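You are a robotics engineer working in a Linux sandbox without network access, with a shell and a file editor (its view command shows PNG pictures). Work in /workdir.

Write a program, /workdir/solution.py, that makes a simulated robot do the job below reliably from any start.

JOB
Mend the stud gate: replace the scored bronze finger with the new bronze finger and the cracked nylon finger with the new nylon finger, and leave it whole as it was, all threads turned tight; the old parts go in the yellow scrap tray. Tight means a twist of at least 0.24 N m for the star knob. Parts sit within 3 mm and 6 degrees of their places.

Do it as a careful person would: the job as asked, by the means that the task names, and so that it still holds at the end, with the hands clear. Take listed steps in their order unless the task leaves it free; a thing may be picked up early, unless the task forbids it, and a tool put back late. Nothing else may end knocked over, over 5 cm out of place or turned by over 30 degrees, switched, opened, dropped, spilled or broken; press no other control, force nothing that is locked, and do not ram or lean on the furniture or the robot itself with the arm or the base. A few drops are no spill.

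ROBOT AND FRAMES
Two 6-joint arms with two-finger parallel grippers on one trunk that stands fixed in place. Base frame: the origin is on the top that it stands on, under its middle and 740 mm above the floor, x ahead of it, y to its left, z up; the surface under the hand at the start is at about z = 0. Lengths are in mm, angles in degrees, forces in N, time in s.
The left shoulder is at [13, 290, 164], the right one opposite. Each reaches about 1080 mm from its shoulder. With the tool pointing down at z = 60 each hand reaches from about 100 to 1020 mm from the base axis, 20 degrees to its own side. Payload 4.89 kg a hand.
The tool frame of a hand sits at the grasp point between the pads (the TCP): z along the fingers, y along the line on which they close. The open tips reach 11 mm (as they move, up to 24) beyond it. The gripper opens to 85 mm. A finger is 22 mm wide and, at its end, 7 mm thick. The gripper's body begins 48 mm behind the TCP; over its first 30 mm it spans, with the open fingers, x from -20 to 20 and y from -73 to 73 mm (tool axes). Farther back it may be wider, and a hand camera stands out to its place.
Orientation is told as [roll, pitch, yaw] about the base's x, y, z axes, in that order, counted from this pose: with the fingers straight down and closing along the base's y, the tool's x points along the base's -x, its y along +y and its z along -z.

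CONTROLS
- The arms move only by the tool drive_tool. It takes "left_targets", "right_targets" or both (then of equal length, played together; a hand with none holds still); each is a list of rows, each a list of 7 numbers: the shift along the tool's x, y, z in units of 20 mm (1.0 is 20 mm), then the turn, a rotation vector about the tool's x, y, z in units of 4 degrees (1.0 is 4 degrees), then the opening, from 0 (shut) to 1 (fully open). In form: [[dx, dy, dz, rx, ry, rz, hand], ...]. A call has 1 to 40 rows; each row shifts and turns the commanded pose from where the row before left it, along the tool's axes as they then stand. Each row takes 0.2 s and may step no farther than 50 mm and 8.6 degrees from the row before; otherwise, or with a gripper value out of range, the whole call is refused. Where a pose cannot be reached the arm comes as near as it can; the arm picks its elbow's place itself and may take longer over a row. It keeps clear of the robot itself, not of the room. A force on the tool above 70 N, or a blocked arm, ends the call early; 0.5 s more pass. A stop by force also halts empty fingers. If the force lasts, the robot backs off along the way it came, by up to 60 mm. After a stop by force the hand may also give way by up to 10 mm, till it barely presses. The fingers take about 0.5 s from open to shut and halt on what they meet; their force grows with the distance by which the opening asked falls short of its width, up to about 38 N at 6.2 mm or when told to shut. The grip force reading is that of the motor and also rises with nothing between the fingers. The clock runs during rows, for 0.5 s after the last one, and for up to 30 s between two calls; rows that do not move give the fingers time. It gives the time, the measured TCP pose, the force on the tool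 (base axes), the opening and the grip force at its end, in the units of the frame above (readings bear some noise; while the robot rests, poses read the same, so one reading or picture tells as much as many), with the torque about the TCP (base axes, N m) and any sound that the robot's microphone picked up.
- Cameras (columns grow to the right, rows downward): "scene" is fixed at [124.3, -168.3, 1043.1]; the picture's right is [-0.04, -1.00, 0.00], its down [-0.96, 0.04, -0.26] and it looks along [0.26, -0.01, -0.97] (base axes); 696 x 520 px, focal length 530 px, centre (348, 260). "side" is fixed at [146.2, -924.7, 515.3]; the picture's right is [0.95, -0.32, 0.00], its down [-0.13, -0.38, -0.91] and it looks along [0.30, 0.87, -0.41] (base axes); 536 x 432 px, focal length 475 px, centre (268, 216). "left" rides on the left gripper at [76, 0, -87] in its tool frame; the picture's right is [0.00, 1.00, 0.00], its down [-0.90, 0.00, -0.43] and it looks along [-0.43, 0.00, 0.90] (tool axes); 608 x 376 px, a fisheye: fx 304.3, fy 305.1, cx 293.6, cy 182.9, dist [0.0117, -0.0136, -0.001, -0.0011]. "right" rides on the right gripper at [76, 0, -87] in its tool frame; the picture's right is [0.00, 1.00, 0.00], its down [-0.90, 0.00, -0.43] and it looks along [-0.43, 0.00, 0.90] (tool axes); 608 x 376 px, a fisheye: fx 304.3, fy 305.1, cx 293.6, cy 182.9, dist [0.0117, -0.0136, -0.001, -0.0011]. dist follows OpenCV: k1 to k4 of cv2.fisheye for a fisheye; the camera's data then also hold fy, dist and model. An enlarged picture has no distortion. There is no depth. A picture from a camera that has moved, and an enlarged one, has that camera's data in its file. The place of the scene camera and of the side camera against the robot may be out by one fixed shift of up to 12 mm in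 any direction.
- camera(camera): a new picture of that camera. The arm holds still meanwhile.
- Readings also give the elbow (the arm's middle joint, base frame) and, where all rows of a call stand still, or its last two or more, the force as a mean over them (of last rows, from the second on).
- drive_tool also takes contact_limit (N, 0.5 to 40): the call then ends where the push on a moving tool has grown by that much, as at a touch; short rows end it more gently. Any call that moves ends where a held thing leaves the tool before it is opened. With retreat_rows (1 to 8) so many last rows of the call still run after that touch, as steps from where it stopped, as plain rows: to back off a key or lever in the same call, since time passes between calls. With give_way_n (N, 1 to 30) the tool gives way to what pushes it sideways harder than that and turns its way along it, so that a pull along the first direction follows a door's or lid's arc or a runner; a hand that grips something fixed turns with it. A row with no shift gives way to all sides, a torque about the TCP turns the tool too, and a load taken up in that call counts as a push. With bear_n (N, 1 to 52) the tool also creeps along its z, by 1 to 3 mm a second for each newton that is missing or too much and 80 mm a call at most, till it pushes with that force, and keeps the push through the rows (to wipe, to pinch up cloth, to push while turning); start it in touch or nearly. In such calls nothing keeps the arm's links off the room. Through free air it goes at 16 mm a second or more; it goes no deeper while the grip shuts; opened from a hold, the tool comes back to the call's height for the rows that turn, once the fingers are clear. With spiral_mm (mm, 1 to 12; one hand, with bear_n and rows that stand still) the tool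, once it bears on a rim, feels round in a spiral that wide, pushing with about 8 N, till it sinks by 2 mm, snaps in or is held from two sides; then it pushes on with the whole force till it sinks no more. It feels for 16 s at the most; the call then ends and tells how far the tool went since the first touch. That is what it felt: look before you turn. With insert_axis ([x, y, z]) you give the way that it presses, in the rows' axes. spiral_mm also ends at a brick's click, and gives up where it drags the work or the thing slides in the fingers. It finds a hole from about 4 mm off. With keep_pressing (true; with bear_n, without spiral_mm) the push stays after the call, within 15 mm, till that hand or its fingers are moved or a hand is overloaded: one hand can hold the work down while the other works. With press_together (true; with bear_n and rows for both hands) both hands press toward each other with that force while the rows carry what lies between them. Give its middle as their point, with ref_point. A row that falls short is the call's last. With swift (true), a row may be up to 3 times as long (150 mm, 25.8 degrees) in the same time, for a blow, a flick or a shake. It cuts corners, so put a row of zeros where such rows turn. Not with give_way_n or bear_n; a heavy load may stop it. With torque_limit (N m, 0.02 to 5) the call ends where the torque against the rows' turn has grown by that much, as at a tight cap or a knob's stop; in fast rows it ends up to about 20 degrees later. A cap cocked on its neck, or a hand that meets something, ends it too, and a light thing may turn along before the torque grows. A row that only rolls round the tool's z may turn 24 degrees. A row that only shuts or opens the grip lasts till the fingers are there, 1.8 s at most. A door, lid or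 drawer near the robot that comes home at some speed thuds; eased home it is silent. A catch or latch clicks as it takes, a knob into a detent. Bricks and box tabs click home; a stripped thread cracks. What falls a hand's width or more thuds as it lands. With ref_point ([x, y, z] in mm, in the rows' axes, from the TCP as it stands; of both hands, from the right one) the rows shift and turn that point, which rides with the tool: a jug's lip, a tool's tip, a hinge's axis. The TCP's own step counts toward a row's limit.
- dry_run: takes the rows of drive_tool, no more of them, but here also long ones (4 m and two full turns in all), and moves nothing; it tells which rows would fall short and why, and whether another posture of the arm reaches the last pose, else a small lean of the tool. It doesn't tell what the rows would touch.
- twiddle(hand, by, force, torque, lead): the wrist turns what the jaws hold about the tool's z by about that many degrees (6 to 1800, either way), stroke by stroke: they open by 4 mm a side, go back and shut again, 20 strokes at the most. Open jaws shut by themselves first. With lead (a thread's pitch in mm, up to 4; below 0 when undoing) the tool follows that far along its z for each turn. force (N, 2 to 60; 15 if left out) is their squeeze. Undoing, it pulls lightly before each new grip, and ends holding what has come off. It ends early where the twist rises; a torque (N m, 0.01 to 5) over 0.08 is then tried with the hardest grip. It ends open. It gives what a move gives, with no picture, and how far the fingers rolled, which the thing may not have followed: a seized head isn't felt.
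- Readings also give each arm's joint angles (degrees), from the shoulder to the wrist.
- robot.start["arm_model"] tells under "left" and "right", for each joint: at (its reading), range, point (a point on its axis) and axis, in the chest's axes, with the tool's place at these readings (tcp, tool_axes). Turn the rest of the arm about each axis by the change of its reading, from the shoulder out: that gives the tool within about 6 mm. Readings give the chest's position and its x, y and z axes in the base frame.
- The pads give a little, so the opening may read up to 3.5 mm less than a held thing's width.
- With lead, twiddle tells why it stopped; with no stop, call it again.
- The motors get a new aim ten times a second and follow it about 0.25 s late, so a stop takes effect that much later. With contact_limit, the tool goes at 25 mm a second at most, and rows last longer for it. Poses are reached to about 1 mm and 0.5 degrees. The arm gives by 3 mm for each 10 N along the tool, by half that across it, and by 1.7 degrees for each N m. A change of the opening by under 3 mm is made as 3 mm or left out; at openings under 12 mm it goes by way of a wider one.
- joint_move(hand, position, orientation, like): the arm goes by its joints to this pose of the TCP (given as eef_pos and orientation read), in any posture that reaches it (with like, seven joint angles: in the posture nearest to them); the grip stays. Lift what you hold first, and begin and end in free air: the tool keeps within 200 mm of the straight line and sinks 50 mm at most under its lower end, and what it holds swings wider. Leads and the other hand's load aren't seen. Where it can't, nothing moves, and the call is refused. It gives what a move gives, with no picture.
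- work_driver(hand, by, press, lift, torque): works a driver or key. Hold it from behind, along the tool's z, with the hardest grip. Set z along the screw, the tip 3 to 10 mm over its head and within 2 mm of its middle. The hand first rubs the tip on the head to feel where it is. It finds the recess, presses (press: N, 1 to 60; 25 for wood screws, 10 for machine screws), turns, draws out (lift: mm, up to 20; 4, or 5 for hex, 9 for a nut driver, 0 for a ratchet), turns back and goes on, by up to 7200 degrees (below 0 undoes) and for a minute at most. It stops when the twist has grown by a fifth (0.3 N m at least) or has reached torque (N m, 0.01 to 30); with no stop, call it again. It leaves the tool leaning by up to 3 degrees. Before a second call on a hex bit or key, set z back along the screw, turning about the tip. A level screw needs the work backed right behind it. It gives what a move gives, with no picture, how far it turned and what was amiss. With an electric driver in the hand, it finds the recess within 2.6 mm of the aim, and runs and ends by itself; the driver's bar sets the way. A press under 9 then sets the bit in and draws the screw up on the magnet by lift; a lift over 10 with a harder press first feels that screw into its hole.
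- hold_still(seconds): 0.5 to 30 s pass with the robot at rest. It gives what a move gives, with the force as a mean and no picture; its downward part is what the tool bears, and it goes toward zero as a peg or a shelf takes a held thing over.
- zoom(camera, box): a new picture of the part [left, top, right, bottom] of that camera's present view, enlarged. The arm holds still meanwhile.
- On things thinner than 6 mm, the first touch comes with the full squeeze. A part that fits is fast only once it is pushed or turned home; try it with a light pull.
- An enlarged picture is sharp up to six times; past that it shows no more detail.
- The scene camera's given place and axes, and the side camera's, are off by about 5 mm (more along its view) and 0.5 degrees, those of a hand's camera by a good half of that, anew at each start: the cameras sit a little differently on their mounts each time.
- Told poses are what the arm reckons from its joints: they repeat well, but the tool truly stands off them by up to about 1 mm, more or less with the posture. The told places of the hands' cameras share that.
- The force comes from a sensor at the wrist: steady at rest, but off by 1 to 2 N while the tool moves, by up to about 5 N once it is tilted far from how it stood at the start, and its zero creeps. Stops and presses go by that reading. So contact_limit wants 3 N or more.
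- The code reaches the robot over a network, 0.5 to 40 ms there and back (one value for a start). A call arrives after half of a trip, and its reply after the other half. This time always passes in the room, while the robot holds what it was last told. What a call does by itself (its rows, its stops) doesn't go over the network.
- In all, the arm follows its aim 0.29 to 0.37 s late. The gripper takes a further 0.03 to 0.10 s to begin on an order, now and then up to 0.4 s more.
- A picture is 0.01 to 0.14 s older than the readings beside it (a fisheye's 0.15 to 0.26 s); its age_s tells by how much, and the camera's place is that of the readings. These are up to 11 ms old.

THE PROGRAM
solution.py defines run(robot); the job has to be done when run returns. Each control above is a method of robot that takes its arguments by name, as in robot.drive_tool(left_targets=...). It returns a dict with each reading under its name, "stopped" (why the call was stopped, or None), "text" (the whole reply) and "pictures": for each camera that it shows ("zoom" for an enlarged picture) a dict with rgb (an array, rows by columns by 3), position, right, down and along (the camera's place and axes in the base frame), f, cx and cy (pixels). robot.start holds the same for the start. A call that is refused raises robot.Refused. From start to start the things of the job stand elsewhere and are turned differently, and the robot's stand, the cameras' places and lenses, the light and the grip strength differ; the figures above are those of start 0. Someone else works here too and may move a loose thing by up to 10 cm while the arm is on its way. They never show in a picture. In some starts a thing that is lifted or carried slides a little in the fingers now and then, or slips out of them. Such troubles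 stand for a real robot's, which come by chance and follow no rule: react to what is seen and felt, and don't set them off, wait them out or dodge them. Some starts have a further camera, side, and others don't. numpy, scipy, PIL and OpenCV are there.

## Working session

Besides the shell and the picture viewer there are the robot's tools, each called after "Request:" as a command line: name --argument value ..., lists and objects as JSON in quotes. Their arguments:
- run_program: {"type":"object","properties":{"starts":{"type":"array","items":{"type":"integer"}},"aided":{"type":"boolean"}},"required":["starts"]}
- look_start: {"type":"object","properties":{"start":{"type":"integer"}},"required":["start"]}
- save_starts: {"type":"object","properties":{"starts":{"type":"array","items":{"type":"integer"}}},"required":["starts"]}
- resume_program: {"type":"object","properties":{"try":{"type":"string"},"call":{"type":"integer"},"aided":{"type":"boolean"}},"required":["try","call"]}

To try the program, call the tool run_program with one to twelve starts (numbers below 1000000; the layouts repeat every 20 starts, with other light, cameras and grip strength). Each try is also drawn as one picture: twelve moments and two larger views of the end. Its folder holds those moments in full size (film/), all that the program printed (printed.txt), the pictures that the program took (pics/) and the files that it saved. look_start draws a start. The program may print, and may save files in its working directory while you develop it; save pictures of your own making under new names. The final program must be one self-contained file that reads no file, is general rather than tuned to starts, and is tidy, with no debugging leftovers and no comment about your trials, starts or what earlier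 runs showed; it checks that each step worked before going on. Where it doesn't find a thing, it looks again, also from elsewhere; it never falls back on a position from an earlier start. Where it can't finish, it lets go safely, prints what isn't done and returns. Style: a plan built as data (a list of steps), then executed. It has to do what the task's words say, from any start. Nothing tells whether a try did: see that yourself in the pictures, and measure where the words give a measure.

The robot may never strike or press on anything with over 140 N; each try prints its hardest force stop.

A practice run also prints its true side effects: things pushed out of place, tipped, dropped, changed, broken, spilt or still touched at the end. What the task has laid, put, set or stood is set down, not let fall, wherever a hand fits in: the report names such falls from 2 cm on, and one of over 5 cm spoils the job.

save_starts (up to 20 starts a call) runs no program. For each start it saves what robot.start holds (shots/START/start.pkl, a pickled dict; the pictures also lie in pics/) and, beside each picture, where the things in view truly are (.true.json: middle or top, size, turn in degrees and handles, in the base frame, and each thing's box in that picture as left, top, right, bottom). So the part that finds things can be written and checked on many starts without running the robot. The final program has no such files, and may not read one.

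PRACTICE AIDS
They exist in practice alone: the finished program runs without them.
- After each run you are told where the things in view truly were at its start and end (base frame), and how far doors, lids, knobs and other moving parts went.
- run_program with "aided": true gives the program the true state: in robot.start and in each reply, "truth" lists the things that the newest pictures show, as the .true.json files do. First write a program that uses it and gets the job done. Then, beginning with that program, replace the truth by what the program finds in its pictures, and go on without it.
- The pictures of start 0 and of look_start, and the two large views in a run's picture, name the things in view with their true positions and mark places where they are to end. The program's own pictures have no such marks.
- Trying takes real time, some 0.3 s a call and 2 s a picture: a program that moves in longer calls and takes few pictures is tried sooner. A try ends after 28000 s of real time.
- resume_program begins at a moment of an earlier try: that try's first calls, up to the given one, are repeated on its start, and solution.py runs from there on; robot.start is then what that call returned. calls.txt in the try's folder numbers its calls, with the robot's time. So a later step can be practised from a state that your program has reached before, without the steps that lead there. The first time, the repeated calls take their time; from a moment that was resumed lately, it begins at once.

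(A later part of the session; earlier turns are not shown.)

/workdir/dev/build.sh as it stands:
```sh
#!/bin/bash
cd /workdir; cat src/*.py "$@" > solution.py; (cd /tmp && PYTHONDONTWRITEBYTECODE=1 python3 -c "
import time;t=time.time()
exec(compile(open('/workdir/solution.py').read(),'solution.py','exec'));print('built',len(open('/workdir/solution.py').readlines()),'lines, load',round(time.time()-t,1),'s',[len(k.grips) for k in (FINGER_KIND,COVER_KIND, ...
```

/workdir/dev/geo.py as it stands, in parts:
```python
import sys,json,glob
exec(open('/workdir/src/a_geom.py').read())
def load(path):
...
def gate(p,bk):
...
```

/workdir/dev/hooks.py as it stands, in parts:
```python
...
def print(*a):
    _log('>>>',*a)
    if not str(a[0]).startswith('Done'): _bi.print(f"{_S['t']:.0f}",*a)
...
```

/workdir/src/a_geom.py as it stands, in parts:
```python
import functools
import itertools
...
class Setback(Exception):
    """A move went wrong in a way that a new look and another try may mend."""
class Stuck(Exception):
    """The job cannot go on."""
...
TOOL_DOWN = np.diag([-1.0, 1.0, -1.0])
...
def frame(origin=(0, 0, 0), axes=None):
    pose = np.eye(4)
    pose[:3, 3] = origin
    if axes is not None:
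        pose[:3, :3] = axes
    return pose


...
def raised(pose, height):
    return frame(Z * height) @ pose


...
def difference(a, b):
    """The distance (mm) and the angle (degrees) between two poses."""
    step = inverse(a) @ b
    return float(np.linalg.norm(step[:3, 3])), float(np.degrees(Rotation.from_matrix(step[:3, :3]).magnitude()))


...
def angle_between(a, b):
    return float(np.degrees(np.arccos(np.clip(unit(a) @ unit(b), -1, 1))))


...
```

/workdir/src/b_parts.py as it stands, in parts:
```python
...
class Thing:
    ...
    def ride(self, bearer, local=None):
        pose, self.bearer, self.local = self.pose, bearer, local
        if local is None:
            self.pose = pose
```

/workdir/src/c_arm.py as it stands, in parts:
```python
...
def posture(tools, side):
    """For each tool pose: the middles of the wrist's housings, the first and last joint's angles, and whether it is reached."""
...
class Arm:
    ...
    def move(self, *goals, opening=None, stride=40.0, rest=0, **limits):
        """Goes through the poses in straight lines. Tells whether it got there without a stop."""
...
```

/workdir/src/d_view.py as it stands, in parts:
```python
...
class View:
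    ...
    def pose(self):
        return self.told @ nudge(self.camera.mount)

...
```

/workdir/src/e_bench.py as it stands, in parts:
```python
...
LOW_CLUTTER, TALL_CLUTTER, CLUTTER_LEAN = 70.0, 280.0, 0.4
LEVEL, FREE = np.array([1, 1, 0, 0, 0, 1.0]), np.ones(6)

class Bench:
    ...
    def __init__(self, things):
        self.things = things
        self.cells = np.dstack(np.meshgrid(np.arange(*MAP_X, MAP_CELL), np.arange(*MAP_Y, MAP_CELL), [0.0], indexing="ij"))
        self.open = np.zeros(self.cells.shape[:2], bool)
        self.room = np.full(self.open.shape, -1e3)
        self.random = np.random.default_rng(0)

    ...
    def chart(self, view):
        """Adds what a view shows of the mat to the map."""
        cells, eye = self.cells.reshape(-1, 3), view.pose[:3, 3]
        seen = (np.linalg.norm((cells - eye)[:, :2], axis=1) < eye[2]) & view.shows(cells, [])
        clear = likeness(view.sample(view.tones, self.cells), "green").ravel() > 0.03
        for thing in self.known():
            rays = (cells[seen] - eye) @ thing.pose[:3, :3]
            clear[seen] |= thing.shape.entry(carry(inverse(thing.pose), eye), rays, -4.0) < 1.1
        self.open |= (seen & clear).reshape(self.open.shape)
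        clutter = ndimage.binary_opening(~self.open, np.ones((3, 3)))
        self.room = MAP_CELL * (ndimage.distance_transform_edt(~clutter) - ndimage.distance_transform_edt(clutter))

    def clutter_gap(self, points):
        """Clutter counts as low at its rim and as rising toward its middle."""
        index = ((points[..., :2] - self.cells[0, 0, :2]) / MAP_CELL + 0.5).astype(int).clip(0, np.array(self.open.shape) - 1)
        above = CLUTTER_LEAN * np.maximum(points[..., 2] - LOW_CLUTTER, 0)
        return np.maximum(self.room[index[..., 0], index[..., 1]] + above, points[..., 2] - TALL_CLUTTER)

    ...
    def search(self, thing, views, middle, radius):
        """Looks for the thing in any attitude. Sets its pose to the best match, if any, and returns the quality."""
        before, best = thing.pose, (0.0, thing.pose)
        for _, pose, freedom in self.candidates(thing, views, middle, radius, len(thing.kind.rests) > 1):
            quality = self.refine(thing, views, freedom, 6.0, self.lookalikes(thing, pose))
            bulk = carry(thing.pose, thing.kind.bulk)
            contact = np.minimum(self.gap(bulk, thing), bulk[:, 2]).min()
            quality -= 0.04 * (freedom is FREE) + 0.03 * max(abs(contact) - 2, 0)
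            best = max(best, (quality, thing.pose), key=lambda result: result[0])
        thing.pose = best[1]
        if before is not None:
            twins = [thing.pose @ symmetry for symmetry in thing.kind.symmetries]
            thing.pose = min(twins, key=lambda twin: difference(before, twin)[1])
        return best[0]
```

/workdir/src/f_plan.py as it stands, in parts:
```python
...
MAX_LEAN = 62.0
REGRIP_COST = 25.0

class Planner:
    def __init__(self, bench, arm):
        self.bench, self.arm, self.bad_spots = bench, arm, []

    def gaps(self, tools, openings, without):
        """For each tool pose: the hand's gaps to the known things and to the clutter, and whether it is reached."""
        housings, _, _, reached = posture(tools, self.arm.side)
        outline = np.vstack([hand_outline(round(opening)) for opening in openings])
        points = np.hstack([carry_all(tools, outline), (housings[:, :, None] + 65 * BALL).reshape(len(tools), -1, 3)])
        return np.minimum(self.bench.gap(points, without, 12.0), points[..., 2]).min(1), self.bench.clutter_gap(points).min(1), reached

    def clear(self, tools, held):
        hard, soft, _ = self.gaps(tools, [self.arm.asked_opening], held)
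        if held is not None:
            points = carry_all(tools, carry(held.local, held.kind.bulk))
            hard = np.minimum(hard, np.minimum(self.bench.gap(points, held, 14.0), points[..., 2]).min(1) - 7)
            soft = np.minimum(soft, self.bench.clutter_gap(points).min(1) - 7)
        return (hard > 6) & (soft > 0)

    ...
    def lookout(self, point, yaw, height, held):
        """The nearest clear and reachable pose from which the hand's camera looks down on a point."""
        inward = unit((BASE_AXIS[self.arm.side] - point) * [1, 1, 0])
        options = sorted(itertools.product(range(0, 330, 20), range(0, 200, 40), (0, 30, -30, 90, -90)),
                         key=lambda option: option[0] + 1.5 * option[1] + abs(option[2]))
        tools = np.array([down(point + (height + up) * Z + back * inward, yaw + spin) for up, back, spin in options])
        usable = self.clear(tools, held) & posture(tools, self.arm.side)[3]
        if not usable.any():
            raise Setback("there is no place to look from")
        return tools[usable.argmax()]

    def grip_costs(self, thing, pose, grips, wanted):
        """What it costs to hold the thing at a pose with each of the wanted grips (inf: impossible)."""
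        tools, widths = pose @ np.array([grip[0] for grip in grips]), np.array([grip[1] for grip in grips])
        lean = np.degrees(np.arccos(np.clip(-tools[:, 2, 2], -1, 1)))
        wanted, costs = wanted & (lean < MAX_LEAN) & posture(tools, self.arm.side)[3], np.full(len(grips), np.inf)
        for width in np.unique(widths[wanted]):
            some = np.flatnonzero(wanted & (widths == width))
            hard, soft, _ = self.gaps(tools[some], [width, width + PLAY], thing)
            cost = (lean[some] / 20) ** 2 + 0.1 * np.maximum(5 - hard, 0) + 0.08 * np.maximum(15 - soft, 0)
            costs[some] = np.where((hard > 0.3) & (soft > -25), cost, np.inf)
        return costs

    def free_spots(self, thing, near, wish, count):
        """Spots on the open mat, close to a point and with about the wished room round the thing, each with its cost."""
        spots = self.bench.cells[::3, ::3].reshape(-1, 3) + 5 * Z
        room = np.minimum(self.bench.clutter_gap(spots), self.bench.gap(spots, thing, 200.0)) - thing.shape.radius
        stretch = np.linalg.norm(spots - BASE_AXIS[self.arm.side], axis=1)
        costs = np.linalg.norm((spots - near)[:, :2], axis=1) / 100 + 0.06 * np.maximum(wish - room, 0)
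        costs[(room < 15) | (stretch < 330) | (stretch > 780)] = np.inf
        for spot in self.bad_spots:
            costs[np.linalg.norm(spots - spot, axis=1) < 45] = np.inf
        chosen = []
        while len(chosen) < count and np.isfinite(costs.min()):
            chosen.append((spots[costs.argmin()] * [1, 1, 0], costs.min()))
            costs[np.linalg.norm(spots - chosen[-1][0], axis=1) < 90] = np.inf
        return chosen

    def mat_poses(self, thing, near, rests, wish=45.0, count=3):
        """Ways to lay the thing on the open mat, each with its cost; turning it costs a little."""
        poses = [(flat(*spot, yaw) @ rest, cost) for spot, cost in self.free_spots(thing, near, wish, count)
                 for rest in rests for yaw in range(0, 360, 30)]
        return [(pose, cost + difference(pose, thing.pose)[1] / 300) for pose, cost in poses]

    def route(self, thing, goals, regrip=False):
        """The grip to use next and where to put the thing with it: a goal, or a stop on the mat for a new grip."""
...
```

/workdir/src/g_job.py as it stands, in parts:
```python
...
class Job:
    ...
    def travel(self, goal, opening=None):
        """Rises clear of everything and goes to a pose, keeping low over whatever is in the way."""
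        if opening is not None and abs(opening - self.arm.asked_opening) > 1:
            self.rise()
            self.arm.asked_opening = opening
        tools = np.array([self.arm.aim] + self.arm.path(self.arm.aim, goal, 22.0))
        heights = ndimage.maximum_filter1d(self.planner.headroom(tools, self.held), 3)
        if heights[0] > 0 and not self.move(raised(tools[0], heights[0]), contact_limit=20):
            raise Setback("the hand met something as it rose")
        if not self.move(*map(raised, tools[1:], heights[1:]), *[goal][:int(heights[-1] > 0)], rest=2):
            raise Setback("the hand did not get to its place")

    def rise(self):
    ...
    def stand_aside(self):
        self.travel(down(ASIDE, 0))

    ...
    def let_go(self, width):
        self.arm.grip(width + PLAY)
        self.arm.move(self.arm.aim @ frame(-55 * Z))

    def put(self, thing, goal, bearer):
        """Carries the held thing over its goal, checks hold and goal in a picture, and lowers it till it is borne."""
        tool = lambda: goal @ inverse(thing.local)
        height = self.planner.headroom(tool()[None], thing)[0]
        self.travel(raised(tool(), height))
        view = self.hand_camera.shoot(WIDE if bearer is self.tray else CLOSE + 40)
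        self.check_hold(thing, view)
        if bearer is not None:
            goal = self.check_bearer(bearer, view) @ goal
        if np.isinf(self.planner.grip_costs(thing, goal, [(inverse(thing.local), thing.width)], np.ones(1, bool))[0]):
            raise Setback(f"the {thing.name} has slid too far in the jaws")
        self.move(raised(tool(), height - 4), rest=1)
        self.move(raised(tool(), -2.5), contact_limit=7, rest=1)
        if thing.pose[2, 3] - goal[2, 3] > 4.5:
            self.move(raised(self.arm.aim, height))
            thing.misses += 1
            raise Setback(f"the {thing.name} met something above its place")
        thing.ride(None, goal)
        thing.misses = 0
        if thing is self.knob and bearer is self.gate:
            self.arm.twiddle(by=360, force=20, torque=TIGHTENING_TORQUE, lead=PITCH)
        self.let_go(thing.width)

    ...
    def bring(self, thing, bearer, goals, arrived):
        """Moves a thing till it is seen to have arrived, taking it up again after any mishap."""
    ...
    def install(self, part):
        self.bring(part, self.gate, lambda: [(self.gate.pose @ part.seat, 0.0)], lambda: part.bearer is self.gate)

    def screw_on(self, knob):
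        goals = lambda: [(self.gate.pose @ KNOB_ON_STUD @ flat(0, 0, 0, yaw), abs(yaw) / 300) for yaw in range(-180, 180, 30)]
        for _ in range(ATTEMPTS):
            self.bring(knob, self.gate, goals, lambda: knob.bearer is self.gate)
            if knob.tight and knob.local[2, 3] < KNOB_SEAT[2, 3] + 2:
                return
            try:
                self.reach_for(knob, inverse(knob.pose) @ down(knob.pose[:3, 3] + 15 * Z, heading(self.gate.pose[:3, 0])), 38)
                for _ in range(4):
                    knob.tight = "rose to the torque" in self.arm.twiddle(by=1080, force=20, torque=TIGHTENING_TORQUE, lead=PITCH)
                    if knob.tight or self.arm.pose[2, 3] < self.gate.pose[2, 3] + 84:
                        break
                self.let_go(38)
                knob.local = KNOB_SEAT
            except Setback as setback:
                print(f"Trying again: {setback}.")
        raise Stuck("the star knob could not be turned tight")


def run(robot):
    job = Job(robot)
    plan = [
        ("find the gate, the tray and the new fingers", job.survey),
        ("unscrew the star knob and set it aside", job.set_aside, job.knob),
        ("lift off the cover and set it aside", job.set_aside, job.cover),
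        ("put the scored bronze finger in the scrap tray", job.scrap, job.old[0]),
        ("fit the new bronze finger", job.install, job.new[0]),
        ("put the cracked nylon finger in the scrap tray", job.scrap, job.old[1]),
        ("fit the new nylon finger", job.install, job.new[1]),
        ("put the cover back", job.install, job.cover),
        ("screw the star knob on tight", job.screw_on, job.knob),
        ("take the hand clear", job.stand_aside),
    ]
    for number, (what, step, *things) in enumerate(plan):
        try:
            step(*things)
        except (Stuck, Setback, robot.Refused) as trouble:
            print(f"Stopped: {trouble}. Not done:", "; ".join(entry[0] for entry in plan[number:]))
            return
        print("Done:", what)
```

View /tmp/m.png

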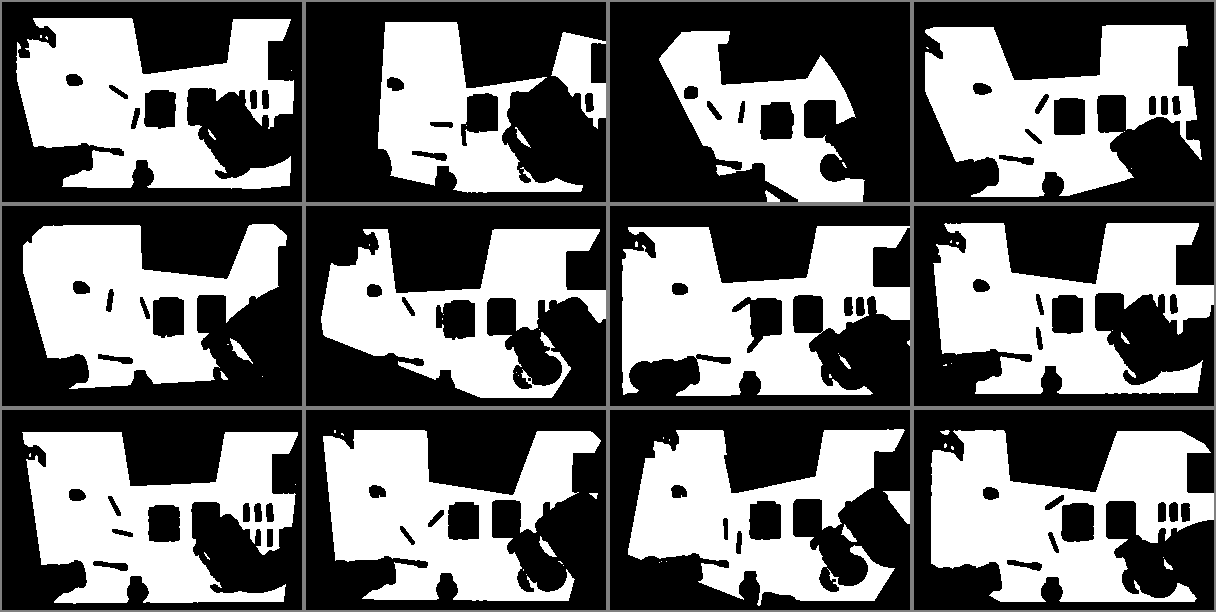

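View /tmp/m.jpg

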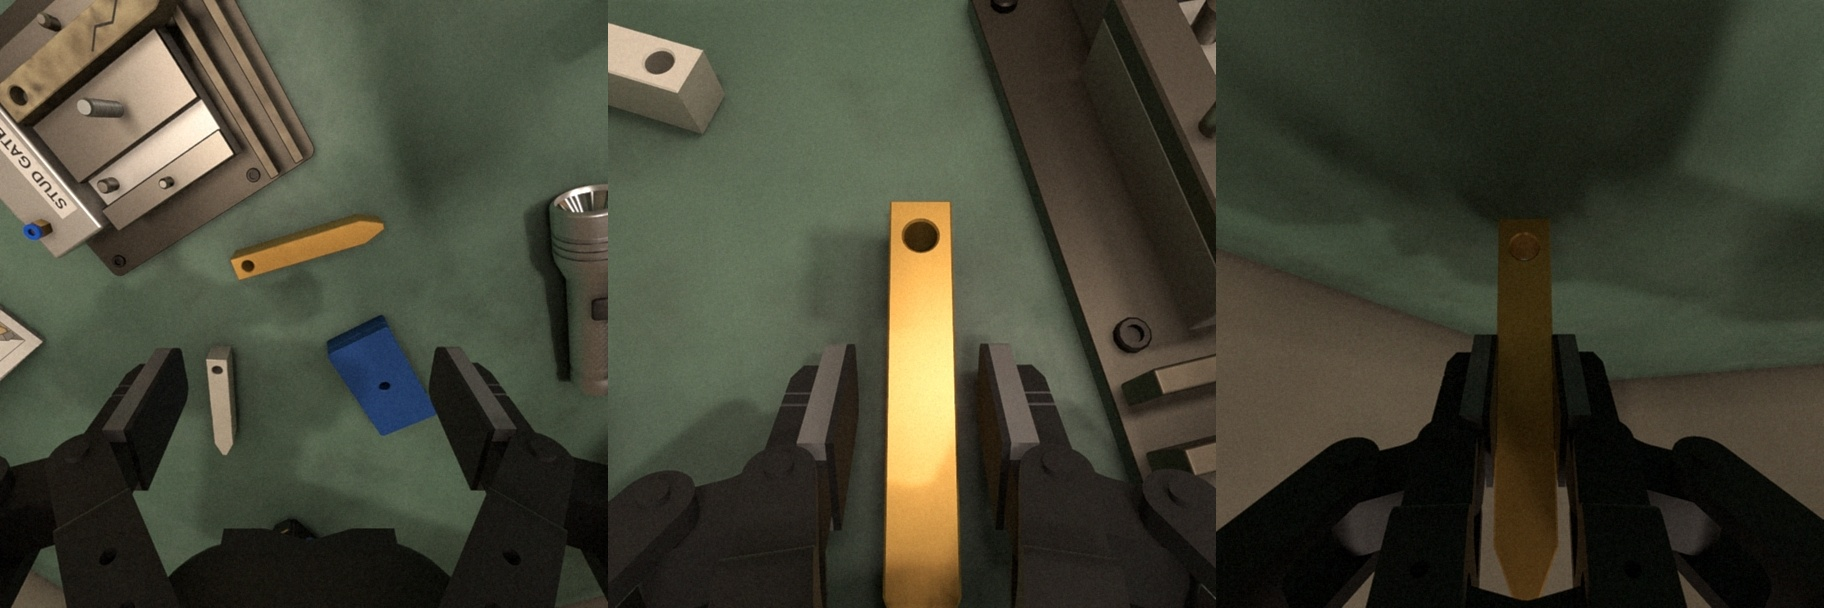

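```bash
cd /workdir && cat > dev/sub.py <<'EOF'
def sub(f,a,b,n=1):
    f={'a':'src/a_geom.py','b':'src/b_parts.py','c':'src/c_arm.py','d':'src/d_view.py','e':'src/e_bench.py','f':'src/f_plan.py','g':'src/g_job.py','h':'dev/hooks.py'}.get(f,f)
    s=open(f).read(); assert s.count(a)>=1,(f,a); assert n==0 or s.count(a)==n,(f,a,s.count(a)); open(f,'w').write(s.replace(a,b))
EOF
python3 - <<'EOF'
exec(open('dev/sub.py').read())
sub('e','''        self.room = np.full(self.open.shape, -1e3)
''','''        self.room, self.walls = np.full(self.open.shape, -1e3), np.array(NEAREST_WALLS)
''')
sub('e','''- ndimage.distance_transform_edt(clutter))
''','''- ndimage.distance_transform_edt(clutter))
        self.walls = np.vstack([NEAREST_WALLS, self.cells[self.room > 15][:, :2]]).max(0)
''')
sub('e','LEVEL, FREE =','NEAREST_WALLS = (720.0, 620.0)\nLEVEL, FREE =')
sub('e','''        before, best = thing.pose, (0.0, thing.pose)
''','''        before, best = frame() if thing.pose is None else thing.pose, (0.0, None)
''')
sub('e','''        thing.pose = best[1]
        if before is not None:
            twins = [thing.pose @ symmetry for symmetry in thing.kind.symmetries]
            thing.pose = min(twins, key=lambda twin: difference(before, twin)[1])
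''','''        if best[0] > 0:
            twins = [best[1] @ symmetry for symmetry in thing.kind.symmetries]
            thing.pose = min(twins, key=lambda twin: 3 * angle_between(before[:3, 2], twin[:3, 2]) + difference(before, twin)[1])
''')
sub('f','self.bench, self.arm, self.bad_spots = bench, arm, []\n','''self.bench, self.arm, self.snags = bench, arm, []

    def reaches(self, tools):
        """Whether the arm gets to each tool pose and stays off the walls."""
        housings, _, _, reached = posture(tools, self.arm.side)
        return reached & (housings[..., :2].max(1) + 80 < self.bench.walls).all(1)

    def snag_costs(self, tools):
        """The price of going again where the hand was held up."""
        near = lambda snag: (np.linalg.norm((tools - snag)[:, :2, 3], axis=1) < 60) & (tools[:, :3, 2] @ snag[:3, 2] > 0.93)
        return SNAG_COST * sum(map(near, self.snags), np.zeros(len(tools)))
''')
sub('f','REGRIP_COST = 25.0','REGRIP_COST, SNAG_COST = 25.0, 8.0')
sub('f','''to the clutter, and whether it is reached."""
        housings, _, _, reached = posture(tools, self.arm.side)
''','''to the clutter."""
        housings = posture(tools, self.arm.side)[0]
''')
sub('f','self.bench.clutter_gap(points).min(1), reached','self.bench.clutter_gap(points).min(1)')
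sub('f','hard, soft, _ =','hard, soft =',2)
sub('f','''        usable = self.clear(tools, held) & posture(tools, self.arm.side)[3]
''','''        usable = self.clear(tools, held) & self.reaches(tools)
''')
sub('f','return tools[usable.argmax()]','return tools[np.where(usable, self.snag_costs(tools), np.inf).argmin()]')
sub('f','& posture(tools, self.arm.side)[3], np.full','& self.reaches(tools), np.full')
sub('f','''np.inf)
        return costs
''','''np.inf)
        return costs + self.snag_costs(tools)
''')
sub('f','''        for spot in self.bad_spots:
            costs[np.linalg.norm(spots - spot, axis=1) < 45] = np.inf
''','')
sub('f','''        costs[(room < 15) | (stretch < 330) | (stretch > 780)] = np.inf
''','''        tools = frame(axes=TOOL_DOWN) + np.pad(spots[:, :, None], ((0, 0), (0, 1), (3, 0)))
        costs[(room < 15) | (stretch < 330) | ~self.reaches(tools) | (self.snag_costs(tools) > 0)] = np.inf
''')
sub('g','''            raise Setback("the hand did not get to its place")
''','''            self.planner.snags.append(goal)
            raise Setback("the hand did not get to its place")
''')
sub('g','''        if thing.pose[2, 3] - goal[2, 3] > 4.5:
''','''        if thing.pose[2, 3] - goal[2, 3] > 4.5:
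            self.planner.snags += [tool()] * (bearer is not self.gate)
''')
sub('g','''        self.bring(part, self.gate, lambda: [(self.gate.pose @ part.seat, 0.0)], lambda: part.bearer is self.gate)
''','''        goals = lambda: [(self.gate.pose @ part.seat @ twin, 3.0 * k) for k, twin in enumerate(part.kind.symmetries)]
        self.bring(part, self.gate, goals, lambda: part.bearer is self.gate)
''')
sub('g','''        raise Stuck("the star knob could not be turned tight")
''','''        raise Stuck("the star knob could not be turned tight")

    def withdraw(self):
        """Sets down whatever is held and takes the hand clear."""
        held = self.held
        with contextlib.suppress(Setback):
            if held is not None:
                self.put(held, self.planner.route(held, self.planner.mat_poses(held, held.pose[:3, 3], held.kind.rests))[1], None)
        if self.held is not None:
            self.arm.move(raised(self.arm.aim, -self.arm.aim[2, 3]), contact_limit=7)
            held.ride(None)
            self.let_go(held.width)
        with contextlib.suppress(Setback):
            self.stand_aside()
''')
sub('g','''plan[number:]))
''','''plan[number:]))
            job.withdraw()
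''')
sub('a','import functools','import contextlib\nimport functools')
EOF
dev/build.sh dev/hooks.py
```

```text
0 built 1267 lines, load 1.6 s [2196, 704, 1536] 127
```

Request:
run_program --starts '[20,21]' --aided true

```text
start 20: the program ran to its end; ended at 675 s after 201 calls; force stops 0; side effects: none; picture: runs/016_start20/film.png
truly, at the start (base frame, mm): new bronze finger middle [286.0, 42.0, 10.0], turned -103.0 degrees; new nylon finger middle [421.0, 129.0, 10.0], turned 147.0 degrees; gate cover middle [330.0, -80.0, 48.0], turned -90.0 degrees; star knob middle [330.0, -80.0, 72.0], turned -90.0 degrees; scored bronze finger middle [320.0, -54.0, 40.0], turned -90.0 degrees; cracked nylon finger middle [320.0, -106.0, 40.0], turned -90.0 degrees; gate scrap top [345.0, -285.0, 4.0], turned -90.0 degrees; stud gate leaflet middle [639.0, -188.0, 133.0], turned -82.0 degrees; tape measure middle [470.0, 343.0, 33.0], turned -85.0 degrees; yellow scrap tray middle [345.0, -285.0, 15.0], turned -90.0 degrees; orange valve middle [385.0, -485.0, 24.0], turned -89.0 degrees; red valve middle [385.0, -543.0, 24.0], turned -87.0 degrees; white valve middle [263.0, -485.0, 24.0], turned -95.0 degrees
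truly, at the end (base frame, mm): new bronze finger middle [320.0, -54.0, 40.0], turned -90.0 degrees; new nylon finger middle [320.0, -106.0, 40.0], turned -90.0 degrees; gate cover middle [330.0, -80.0, 48.0], turned -90.0 degrees; star knob middle [330.0, -80.0, 72.0], turned 45.0 degrees; scored bronze finger middle [345.0, -255.0, 14.0], turned -90.0 degrees; cracked nylon finger middle [344.0, -315.0, 14.0], turned -90.0 degrees; gate scrap top [345.0, -285.0, 4.0], turned -90.0 degrees; tape measure middle [470.0, 343.0, 33.0], turned -85.0 degrees

start 21: the program ran to its end; ended at 482 s after 158 calls; force stops 0; side effects: none; picture: runs/016_start21/film.png
truly, at the start (base frame, mm): new bronze finger middle [281.0, 23.0, 10.0], turned 177.0 degrees; new nylon finger middle [229.0, -86.0, 10.0], turned 96.0 degrees; gate cover middle [330.0, -180.0, 48.0], turned -90.0 degrees; star knob middle [330.0, -180.0, 72.0], turned -90.0 degrees; scored bronze finger middle [321.0, -154.0, 40.0], turned -90.0 degrees; cracked nylon finger middle [321.0, -206.0, 40.0], turned -90.0 degrees; gate scrap top [345.0, -385.0, 4.0], turned -90.0 degrees; orange valve middle [385.0, -585.0, 24.0], turned -89.0 degrees; stud gate leaflet middle [588.0, -296.0, 133.0], turned -82.0 degrees; red valve middle [385.0, -643.0, 24.0], turned -87.0 degrees; tape measure middle [470.0, 243.0, 33.0], turned -85.0 degrees; yellow scrap tray middle [345.0, -385.0, 15.0], turned -90.0 degrees; white valve middle [263.0, -585.0, 24.0], turned -95.0 degrees; yellow valve middle [385.0, -701.0, 24.0], turned -85.0 degrees; green valve middle [263.0, -643.0, 24.0], turned -93.0 degrees; blue valve middle [263.0, -701.0, 24.0], turned -91.0 degrees
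truly, at the end (base frame, mm): new bronze finger middle [281.0, 23.0, 10.0], turned 177.0 degrees; new nylon finger middle [229.0, -86.0, 10.0], turned 96.0 degrees; gate cover middle [485.0, 25.0, 10.0], turned -90.0 degrees; star knob middle [364.0, -35.0, 13.0], turned 93.0 degrees; scored bronze finger middle [321.0, -154.0, 40.0], turned -90.0 degrees; cracked nylon finger middle [321.0, -206.0, 40.0], turned -90.0 degrees; gate scrap top [345.0, -385.0, 4.0], turned -90.0 degrees; tape measure middle [470.0, 243.0, 33.0], turned -85.0 degrees
378 Trying again: the scored bronze finger is not where the hand went for it.
404 Trying again: the scored bronze finger is not where the hand went for it.
430 Trying again: the scored bronze finger is not where the hand went for it.
450 Trying again: there is no way to move the scored bronze finger.
455 Trying again: there is no way to move the scored bronze finger.
460 Trying again: there is no way to move the scored bronze finger.
465 Trying again: there is no way to move the scored bronze finger.
470 Trying again: there is no way to move the scored bronze finger.
475 Trying again: there is no way to move the scored bronze finger.
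475 Stopped: the scored bronze finger could not be brought to its place. Not done: put the scored bronze finger in the scrap tray; fit the new bronze finger; put the cracked nylon finger in the scrap tray; fit the new nylon finger; put the cover back; screw the star knob on tight; take the hand clear
```

```bash
cd /workdir; awk '/Done: put the scored/{f=1} f' runs/016_start20/log.txt | cut -c1-190
```

```text
 356.8 #101  >>> Done: put the scored bronze finger in the scrap tray
 356.8 #101  locate new bronze finger
 360.9 #103    refine new bronze finger x1 q=0.99 col=0.97 [285.6 43.6 10.0] yaw -13.3 up [0.0 -0.0 57.3] TRUE d[-0.4 1.6 -0.0] yaw -13 tilt 0 0.0s
 360.9 #103  route grip [-10.0 -0.0 23.9] way [0.0 0.0 -1.0] w16 lean 0/0 -> [320.4 -52.8 40.0] yaw -0 up [-0.0 0.0 1.0] 0.1s
 360.9 #103  pick new bronze finger
 367.3 #106    refine new bronze finger x1 q=0.99 col=0.93 [285.9 43.4 10.0] yaw -13.3 up [-0.0 -0.0 57.3] TRUE d[-0.1 1.4 -0.0] yaw -13 tilt 0 0.0s
 368.8 #107  route grip [-11.0 0.0 24.1] way [0.0 0.0 -1.0] w16 lean 0/0 -> [320.4 -52.8 40.0] yaw -0 up [-0.0 0.0 1.0] 0.0s
 368.8 #107  put new bronze finger stud gate
 372.6 #110    refine new bronze finger x1 q=0.94 col=0.86 [320.5 -51.9 73.4] yaw 0.2 up [0.1 0.4 57.3] TRUE d[0.5 1.1 -0.6] yaw 0 tilt 0 0.0s
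 372.6 #110    hold change [-0.3 0.6 0.7] axis tilt [-0.4 -0.3 0.0] rot [-0.4 -0.3 0.1]
 372.6 #110    bearer [329.9 -78.7 -0.0] yaw -0.1 up [-0.0 0.0 57.3]
 375.9 #112    let go at [310.0 -53.5 64.2] F [-2.2 -0.1 2.9] op 15.8
 378.7 #114  locate new bronze finger
 384.1 #118    refine new bronze finger x2 q=0.97 col=0.93 [320.5 -52.6 39.7] yaw 0.1 up [-0.6 0.5 57.3] TRUE d[0.5 1.4 -0.3] yaw 0 tilt 0 0.0s
 384.1 #118  >>> Done: fit the new bronze finger
 384.1 #118  locate cracked nylon finger
 389.5 #122    refine cracked nylon finger x2 q=0.96 col=0.97 [320.6 -104.7 39.0] yaw -0.0 up [-0.4 0.5 57.3] TRUE d[0.6 1.3 -1.0] yaw 0 tilt 0 0.0s
 389.5 #122  route grip [-10.0 -0.0 23.9] way [0.0 0.0 -1.0] w16 lean 0/0 -> [345.0 -313.6 14.0] yaw -0 up [0.0 -0.0 1.0] 0.2s
 389.5 #122  pick cracked nylon finger
 395.0 #125    refine cracked nylon finger x1 q=0.99 col=0.93 [320.6 -104.7 40.0] yaw -0.0 up [-0.0 0.0 57.3] TRUE d[0.6 1.3 -0.0] yaw 0 tilt 0 0.0s
 396.5 #126  route grip [-10.4 0.0 24.1] way [0.0 0.0 -1.0] w16 lean 0/0 -> [345.0 -313.6 14.0] yaw -0 up [0.0 -0.0 1.0] 0.0s
 396.5 #126  put cracked nylon finger scrap tray
 401.6 #129    refine cracked nylon finger x1 q=0.97 col=0.95 [345.9 -312.8 30.8] yaw 0.1 up [0.4 0.5 57.3] TRUE d[0.9 1.2 -0.2] yaw 0 tilt 0 0.0s
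 401.6 #129    hold change [-0.8 0.7 -0.0] axis tilt [-0.4 -0.6 0.0] rot [-0.4 -0.6 -0.1]
 401.6 #129    refine scrap tray x1 q=0.88 col=0.86 [345.5 -283.5 0.0] yaw 0.1 up [0.0 -0.0 57.3] 0.0s
 401.6 #129    bearer [345.5 -283.5 0.0] yaw 0.1 up [0.0 -0.0 57.3]
 404.2 #131    let go at [334.0 -314.2 38.0] F [-1.3 -0.1 3.8] op 15.8
 407.1 #133  locate cracked nylon finger
 412.5 #137    refine cracked nylon finger x2 q=0.94 col=0.90 [344.6 -313.6 13.9] yaw 0.0 up [-0.2 0.4 57.3] TRUE d[0.6 1.4 -0.1] yaw 0 tilt 0 0.0s
 412.5 #137  >>> Done: put the cracked nylon finger in the scrap tray
 412.5 #137  locate new nylon finger
 417.9 #139    refine new nylon finger x1 q=0.94 col=0.95 [420.6 130.2 10.0] yaw -122.6 up [-0.0 -0.0 57.3] TRUE d[-0.4 1.2 0.0] yaw 237 tilt 0 0.0s
 417.9 #139  route grip [-10.0 -0.0 23.9] way [0.0 0.0 -1.0] w16 lean 0/0 -> [320.4 -104.7 40.0] yaw -0 up [-0.0 0.0 1.0] 0.1s
 417.9 #139  pick new nylon finger
 427.0 #142    refine new nylon finger x1 q=0.99 col=0.92 [420.9 129.7 10.0] yaw -122.6 up [0.0 -0.0 57.3] TRUE d[-0.1 0.7 0.0] yaw 237 tilt 0 0.0s
 428.5 #143  route grip [-10.3 0.0 23.5] way [0.0 0.0 -1.0] w16 lean 0/0 -> [320.4 -104.7 40.0] yaw -0 up [-0.0 0.0 1.0] 0.0s
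 428.5 #143  put new nylon finger stud gate
 434.3 #146    refine new nylon finger x1 q=0.96 col=0.88 [320.4 -104.0 74.2] yaw -0.1 up [0.4 0.1 57.3] TRUE d[0.4 1.0 0.2] yaw 0 tilt 0 0.0s
 434.3 #146    hold change [-0.2 0.7 0.1] axis tilt [-0.3 -0.3 0.0] rot [-0.3 -0.3 -0.1]
 434.3 #146    bearer [330.2 -78.5 -0.0] yaw -0.2 up [-0.0 0.0 57.3]
 437.6 #148    drive_tool {'contact_limit': 7} -> stopped in row 2 (left hand): the force on the tool changed by as much [310.3, -105.0, 63.6] op 15.8 F [-0.2, -0.6, 0.5] T [0.06, -0.07, 0.0
 437.6 #148    let go at [310.3 -105.0 63.6] F [-0.2 -0.6 0.5] op 15.8
 440.2 #150  locate new nylon finger
 445.6 #154    refine new nylon finger x2 q=0.95 col=0.97 [320.2 -104.3 39.5] yaw -0.2 up [-0.3 0.7 57.3] TRUE d[0.2 1.7 -0.5] yaw 0 tilt 0 0.0s
 445.6 #154  >>> Done: fit the new nylon finger
 445.6 #154  locate gate cover
 449.5 #156    refine gate cover x1 q=0.91 col=0.97 [305.2 176.2 10.2] yaw -0.0 up [-0.0 -0.0 57.3] TRUE d[0.2 2.2 0.2] yaw 0 tilt 0 0.0s
 449.5 #156  route grip [0.0 0.0 14.5] way [0.0 -0.0 -1.0] w52 lean 0/0 -> [330.2 -78.5 48.2] yaw -0 up [-0.0 0.0 1.0] 0.0s
 449.5 #156  pick gate cover
 457.7 #159    refine gate cover x1 q=0.94 col=0.94 [305.2 174.9 10.2] yaw -0.0 up [-0.0 -0.0 57.3] TRUE d[0.2 0.9 0.2] yaw 0 tilt 0 0.0s
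 459.2 #160  route grip [0.0 1.7 15.3] way [0.0 -0.0 -1.0] w52 lean 0/0 -> [330.2 -78.5 48.2] yaw -0 up [-0.0 0.0 1.0] 0.0s
 459.2 #160  put gate cover stud gate
 464.4 #163    refine gate cover x1 q=0.94 col=0.96 [330.4 -77.8 90.1] yaw -0.1 up [-0.2 0.2 57.3] TRUE d[0.4 1.2 0.1] yaw 0 tilt 0 0.0s
 464.4 #163    hold change [0.3 -0.2 -0.4] axis tilt [0.1 0.3 -0.0] rot [0.1 0.3 -0.2]
 464.4 #163    bearer [329.9 -79.1 -0.0] yaw -0.1 up [-0.0 0.0 57.3]
 467.9 #165    drive_tool {'contact_limit': 7} -> stopped in row 2 (left hand): the force on the tool changed by as much [330.4, -77.6, 64.0] op 51.5 F [-1.6, -0.9, -0.5] T [0.14, -0.23, 0.0
 467.9 #165    let go at [330.4 -77.6 64.0] F [-1.6 -0.9 -0.5] op 51.5
 470.4 #167  locate gate cover
 475.7 #171    refine gate cover x2 q=0.84 col=0.96 [330.1 -78.9 48.0] yaw -0.2 up [-0.5 0.5 57.3] TRUE d[0.1 1.1 0.0] yaw 0 tilt 0 0.0s
 475.7 #171  >>> Done: put the cover back
 475.7 #171  locate star knob
 478.8 #173    refine star knob x1 q=0.76 col=0.94 [170.3 -79.5 13.0] yaw 150.6 up [-0.0 -0.0 57.3] TRUE d[0.3 1.5 0.0] yaw -66 tilt 0 0.1s
 478.8 #173  route grip [-0.0 -0.0 14.0] way [0.0 0.0 -1.0] w35.5 lean 0/0 -> [329.9 -79.1 79.0] yaw -0 up [-0.0 0.0 1.0] 0.3s
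 478.8 #173  pick star knob
 487.7 #176    refine star knob x1 q=0.75 col=0.82 [171.7 -80.2 13.0] yaw 134.3 up [-0.0 -0.0 57.3] TRUE d[1.7 0.8 0.0] yaw -66 tilt 0 0.1s
 489.2 #177  route grip [1.5 0.5 13.5] way [0.0 0.0 -1.0] w35.5 lean 0/0 -> [329.9 -79.1 79.0] yaw -0 up [-0.0 0.0 1.0] 0.0s
 489.2 #177  put star knob stud gate
 497.2 #180    refine star knob x1 q=0.74 col=0.90 [331.3 -78.8 96.3] yaw -0.4 up [1.1 0.4 57.3] TRUE d[1.3 1.2 -0.7] yaw 143 tilt 1 0.1s
 497.2 #180    hold change [-1.3 0.3 0.9] axis tilt [-0.2 -0.9 0.0] rot [-0.2 -0.9 0.0]
 497.2 #180    bearer [330.1 -78.6 -0.0] yaw -0.1 up [-0.0 0.0 57.3]
 520.1 #183    twiddle {'hand': 'left', 'by': 360, 'force': 20, 'torque': 0.4, 'lead': 1.25} ->  [330.8, -79.6, 91.8] op 50.8 F [-0.9, -0.4, 1.0] T [0.06, -0.14, -0.01]
 520.1 #183    let go at [330.8 -79.6 91.8] F [-0.9 -0.4 1.0] op 50.8
 522.4 #185  locate star knob
 527.5 #189    refine star knob x2 q=0.74 col=0.93 [329.9 -78.9 78.3] yaw -3.9 up [-3.3 -1.7 57.2] TRUE d[-0.1 1.1 0.3] yaw 143 tilt 0 0.1s
 535.3 #192  refine star knob x1 q=0.71 col=0.84 [329.3 -78.6 78.3] yaw -2.8 up [-0.0 0.0 57.3] TRUE d[-0.7 1.4 0.3] yaw 143 tilt 0 0.1s
 601.2 #193  twiddle {'hand': 'left', 'by': 1080, 'force': 20, 'torque': 0.4, 'lead': 1.25} ->  [330.4, -79.4, 90.4] op 52.1 F [-0.8, -1.2, -0.2] T [0.19, -0.12, 0.01]
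 661.9 #194  twiddle {'hand': 'left', 'by': 1080, 'force': 20, 'torque': 0.4, 'lead': 1.25} -> the twist at the wrist rose to the torque asked for [330.2, -79.8, 88.9] op 52.8 F [-1.2, -0.9,
 661.9 #194  let go at [330.2 -79.8 88.9] F [-1.2 -0.9 -0.2] op 52.8
 664.1 #196  locate star knob
 668.7 #200    refine star knob x2 q=0.74 col=0.94 [330.0 -78.5 71.8] yaw -10.6 up [-4.2 0.2 57.1] TRUE d[-0.0 1.5 -0.2] yaw 135 tilt 0 0.1s
 668.7 #200  >>> Done: screw the star knob on tight
 675.0 #201  >>> Done: take the hand clear
 675.0 #201  cpu 30.632596296
```

```bash
cd /workdir && head -70 runs/016_start21/log.txt | cut -c1-170 | grep -v -e twiddle -e 'let go'
```

```text
   6.9 #4  locate stud gate
  21.5 #10    search stud gate at [332.4 -184.3 0.0] q=0.72 [330.6 -179.8 0.0] yaw 0.5 up [-0.0 0.0 57.3] 2.5s
  25.4 #12    refine stud gate x1 q=0.91 col=0.76 [329.5 -183.0 0.0] yaw 0.4 up [-0.0 0.0 57.3] 0.1s
  42.5 #20  locate scrap tray
  56.2 #27    search scrap tray at [353.1 -390.7 0.0] q=0.94 [345.4 -385.1 -0.0] yaw -0.3 up [-0.0 0.0 57.3] 1.7s
  59.2 #29    refine scrap tray x1 q=0.84 col=0.94 [345.2 -385.1 -0.0] yaw -0.3 up [-0.0 0.0 57.3] 0.0s
  59.2 #29  locate new bronze finger
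  71.4 #35    search new bronze finger at [280.8 17.2 0.0] q=0.86 [281.4 22.9 10.0] yaw -93.6 up [-0.0 0.0 57.3] TRUE d[0.4 -0.1 -0.0] yaw 267 tilt 0 2.4s
  75.2 #37    refine new bronze finger x1 q=0.83 col=0.58 [281.3 23.1 10.0] yaw -93.6 up [-0.0 -0.0 57.3] TRUE d[0.3 0.1 -0.0] yaw 267 tilt 0 0.0s
  75.2 #37  locate new nylon finger
  80.0 #38    drive_tool {} -> stopped in row 10 (left hand): the arm was blocked (forearm on somethi [191.5, 54.2, 160.0] op 85.0 F [-0.2, 0.7, 0.1] T [-0.11, 0.0, 0.0]
  90.6 #44    search new nylon finger at [380.0 0.0 0.0] q=0.72 [206.2 -85.4 12.7] yaw -174.3 up [-1.7 -55.3 14.7] TRUE d[-22.8 0.6 2.7] yaw 186 tilt 0 3.9s
 101.1 #48    refine new nylon finger x2 q=0.42 col=0.72 [212.1 -88.2 3.2] yaw -174.8 up [-1.6 -53.6 20.1] TRUE d[-16.9 -2.2 -6.8] yaw 186 tilt 0 0.0s
 110.2 #54    search new nylon finger at [200.0 0.0 0.0] q=0.83 [229.5 -87.3 7.8] yaw -174.2 up [-0.9 1.7 57.3] TRUE d[0.5 -1.3 -2.2] yaw 186 tilt 0 3.2s
 118.7 #58    refine new nylon finger x2 q=0.92 col=0.89 [229.7 -85.3 10.3] yaw -174.6 up [-0.3 -3.8 57.2] TRUE d[0.7 0.7 0.3] yaw 186 tilt 0 0.0s
 118.7 #58  gate [330.6 -179.9 -0.0] yaw -0.3 up [-0.0 0.0 57.3] mount [2.7 3.6 -0.6 0.1 -0.3 0.7] bronze slot 26.0
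 118.7 #58  >>> Done: find the gate, the tray and the new fingers
 118.7 #58  locate star knob
 124.4 #62    refine star knob x2 q=0.73 col=0.95 [330.6 -180.3 71.6] yaw -0.8 up [-3.7 -2.0 57.1] TRUE d[0.6 -0.3 -0.4] yaw 0 tilt 0 0.1s
 124.4 #62  route grip [-0.0 0.0 14.0] way [0.0 -0.0 -1.0] w35.5 lean 0/0 -> [365.0 -35.0 13.0] yaw 0 up [0.0 0.0 1.0] 0.5s
 124.4 #62  pick star knob
 130.7 #65    refine star knob x1 q=0.72 col=0.79 [330.5 -178.9 71.6] yaw -0.2 up [-0.0 0.0 57.3] TRUE d[0.5 1.1 -0.4] yaw 0 tilt 0 0.0s
 322.4 #68  route grip [-0.2 0.6 15.5] way [0.0 -0.0 -1.0] w35.5 lean 1/0 -> [365.0 -35.0 13.0] yaw 180 up [0.0 0.0 1.0] 0.1s
 322.4 #68  put star knob
 326.5 #71    refine star knob x1 q=0.68 col=0.88 [365.3 -36.1 29.2] yaw -179.9 up [0.6 -1.8 57.3] TRUE d[0.3 -1.1 0.2] yaw 183 tilt 2 0.1s
 326.5 #71    hold change [1.3 0.2 1.1] axis tilt [-0.1 -1.8 0.0] rot [-0.1 -1.8 -0.0]
 329.3 #73    drive_tool {'contact_limit': 7} -> stopped in row 2 (left hand): the force on the tool changed by as much [364.5, -34.6, 29.9] op 36.0 F [0.4, 0.0, 0.7] T [
 331.8 #75  locate star knob
 334.3 #77    refine star knob x1 q=0.77 col=0.95 [364.6 -35.4 13.0] yaw -178.7 up [-0.0 -0.0 57.3] TRUE d[0.6 -0.4 0.0] yaw 183 tilt 0 0.1s
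 334.3 #77  >>> Done: unscrew the star knob and set it aside
 334.3 #77  locate gate cover
 340.8 #81    refine gate cover x2 q=0.94 col=0.97 [331.0 -179.6 47.1] yaw -0.2 up [0.3 0.6 57.3] TRUE d[1.0 0.4 -0.9] yaw 0 tilt 0 0.0s
 340.8 #81  route grip [0.0 0.0 14.5] way [0.0 -0.0 -1.0] w52 lean 0/0 -> [485.0 25.0 10.2] yaw 0 up [0.0 0.0 1.0] 0.2s
 340.8 #81  pick gate cover
 347.2 #84    refine gate cover x1 q=0.98 col=0.96 [330.9 -179.9 48.2] yaw -0.4 up [-0.0 0.0 57.3] TRUE d[0.9 0.1 0.2] yaw 0 tilt 0 0.0s
 348.7 #85  route grip [0.0 0.8 15.0] way [0.0 -0.0 -1.0] w52 lean 0/0 -> [485.0 25.0 10.2] yaw 0 up [0.0 0.0 1.0] 0.1s
 348.7 #85  put gate cover
 354.8 #88    refine gate cover x1 q=0.88 col=0.96 [486.4 25.0 27.7] yaw -0.0 up [0.1 -0.2 57.3] TRUE d[0.4 -0.0 -0.3] yaw 0 tilt 0 0.0s
 354.8 #88    hold change [0.2 0.9 -0.2] axis tilt [-0.2 -0.1 0.0] rot [-0.2 -0.1 0.1]
 357.4 #90    drive_tool {'contact_limit': 7} -> stopped in row 2 (left hand): the force on the tool changed by as much [484.5, 25.7, 25.5] op 51.4 F [-0.2, 0.9, -1.6] T 
 359.9 #92  locate gate cover
 361.9 #94    refine gate cover x1 q=0.86 col=0.97 [485.0 24.5 10.2] yaw -0.4 up [-0.0 0.0 57.3] TRUE d[0.0 -0.5 0.2] yaw 0 tilt 0 0.0s
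 361.9 #94  >>> Done: lift off the cover and set it aside
 361.9 #94  locate scored bronze finger
 368.6 #98    refine scored bronze finger x2 q=0.97 col=0.94 [320.9 -154.3 39.5] yaw -0.4 up [0.4 -2.0 57.3] TRUE d[-0.1 -0.3 -0.5] yaw 0 tilt 0 0.0s
 368.6 #98  route grip [10.0 0.0 23.9] way [0.0 0.0 -1.0] w16 lean 0/0 -> [345.4 -355.1 14.0] yaw -0 up [-0.0 0.0 1.0] 0.3s
 368.6 #98  pick scored bronze finger
 377.5 #100    drive_tool {'contact_limit': 8} -> stopped in row 2 (left hand): the force on the tool changed by as much [331.2, -153.7, 86.1] op 29.7 F [0.2, 1.3, 1.8] T
 378.4 #101  >>> Trying again: the scored bronze finger is not where the hand went for it.
 378.4 #101  locate scored bronze finger
 389.6 #107    search scored bronze finger at [321.2 -153.9 0.0] q=0.90 [321.1 -154.0 39.5] yaw -0.4 up [-0.2 0.8 57.3] TRUE d[0.1 0.0 -0.5] yaw 0 tilt 0 3.5s
 398.3 #111    refine scored bronze finger x2 q=0.96 col=0.96 [321.0 -153.8 39.9] yaw -0.3 up [-0.2 0.9 57.3] TRUE d[-0.0 0.2 -0.1] yaw 0 tilt 0 0.0s
 398.3 #111  route grip [10.0 0.0 23.9] way [0.0 0.0 -1.0] w16 lean 0/0 -> [345.4 -355.1 14.0] yaw -0 up [-0.0 0.0 1.0] 0.3s
 398.3 #111  pick scored bronze finger
 402.9 #113    drive_tool {'contact_limit': 8} -> stopped in row 2 (left hand): the force on the tool changed by as much [331.0, -154.2, 86.0] op 30.4 F [-0.2, 1.9, 1.0] 
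 403.8 #114  >>> Trying again: the scored bronze finger is not where the hand went for it.
 403.8 #114  locate scored bronze finger
 415.0 #120    search scored bronze finger at [321.2 -153.9 0.0] q=0.90 [321.1 -153.9 39.8] yaw -0.4 up [-0.1 0.9 57.3] TRUE d[0.1 0.1 -0.2] yaw 0 tilt 0 3.9s
 424.0 #124    refine scored bronze finger x2 q=0.97 col=0.96 [321.1 -153.9 39.1] yaw -0.3 up [-0.2 0.5 57.3] TRUE d[0.1 0.1 -0.9] yaw 0 tilt 0 0.0s
 424.0 #124  route grip [10.0 0.0 23.9] way [0.0 0.0 -1.0] w16 lean 0/0 -> [345.4 -355.1 14.0] yaw -0 up [-0.0 0.0 1.0] 0.3s
 424.0 #124  pick scored bronze finger
 428.7 #126    drive_tool {'contact_limit': 8} -> stopped in row 2 (left hand): the force on the tool changed by as much [331.1, -154.2, 86.5] op 30.1 F [-0.2, 1.7, 1.0] 
 429.6 #127  >>> Trying again: the scored bronze finger is not where the hand went for it.
 429.6 #127  locate scored bronze finger
 440.8 #133    search scored bronze finger at [321.2 -153.9 0.0] q=0.68 [325.7 -155.7 38.9] yaw -0.6 up [-0.2 53.5 20.5] TRUE d[4.7 -1.7 -1.1] yaw 0 tilt 0 3.7s
```

```bash
cd /workdir && cat runs/016_start21/pics/000_side.json | head -c 300; echo; cat runs/016_start21/pics/000_scene.json | head -c 200; cat > dev/probe1.py <<'EOF'

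def run(robot):
    print(robot.start['text'])
    for c in ('scene','side'):
        try: robot.camera(camera=c)
        except robot.Refused as e: print(e)
EOF
dev/build.sh dev/probe1.py; sed -n 36,39p runs/016_start21/calls.txt
```

```text
{"position": [-321.6, 367.0, 338.8], "right": [-0.6688, -0.7435, 0.0], "down": [-0.15, 0.135, -0.9794], "along": [0.7282, -0.655, -0.2018], "f": 593.5, "cx": 268.0, "cy": 216.0, "age_s": 0.046}
{"position": [21.6, -160.2, 986.0], "right": [-0.2169, -0.9762, 0.0], "down": [-0.9334, 0.2074, -0.293], "along": [0.286, -0.0635, -0.9561], "f": 630.6, "cx": 348.0, "cy": 260.0, "age_s": 0.077}built 1192 lines, load 1.8 s [2196, 704, 1536] 127
36 75.2 s drive_tool
37 75.2 s zoom
38 80.0 s drive_tool
39 84.0 s drive_tool
```

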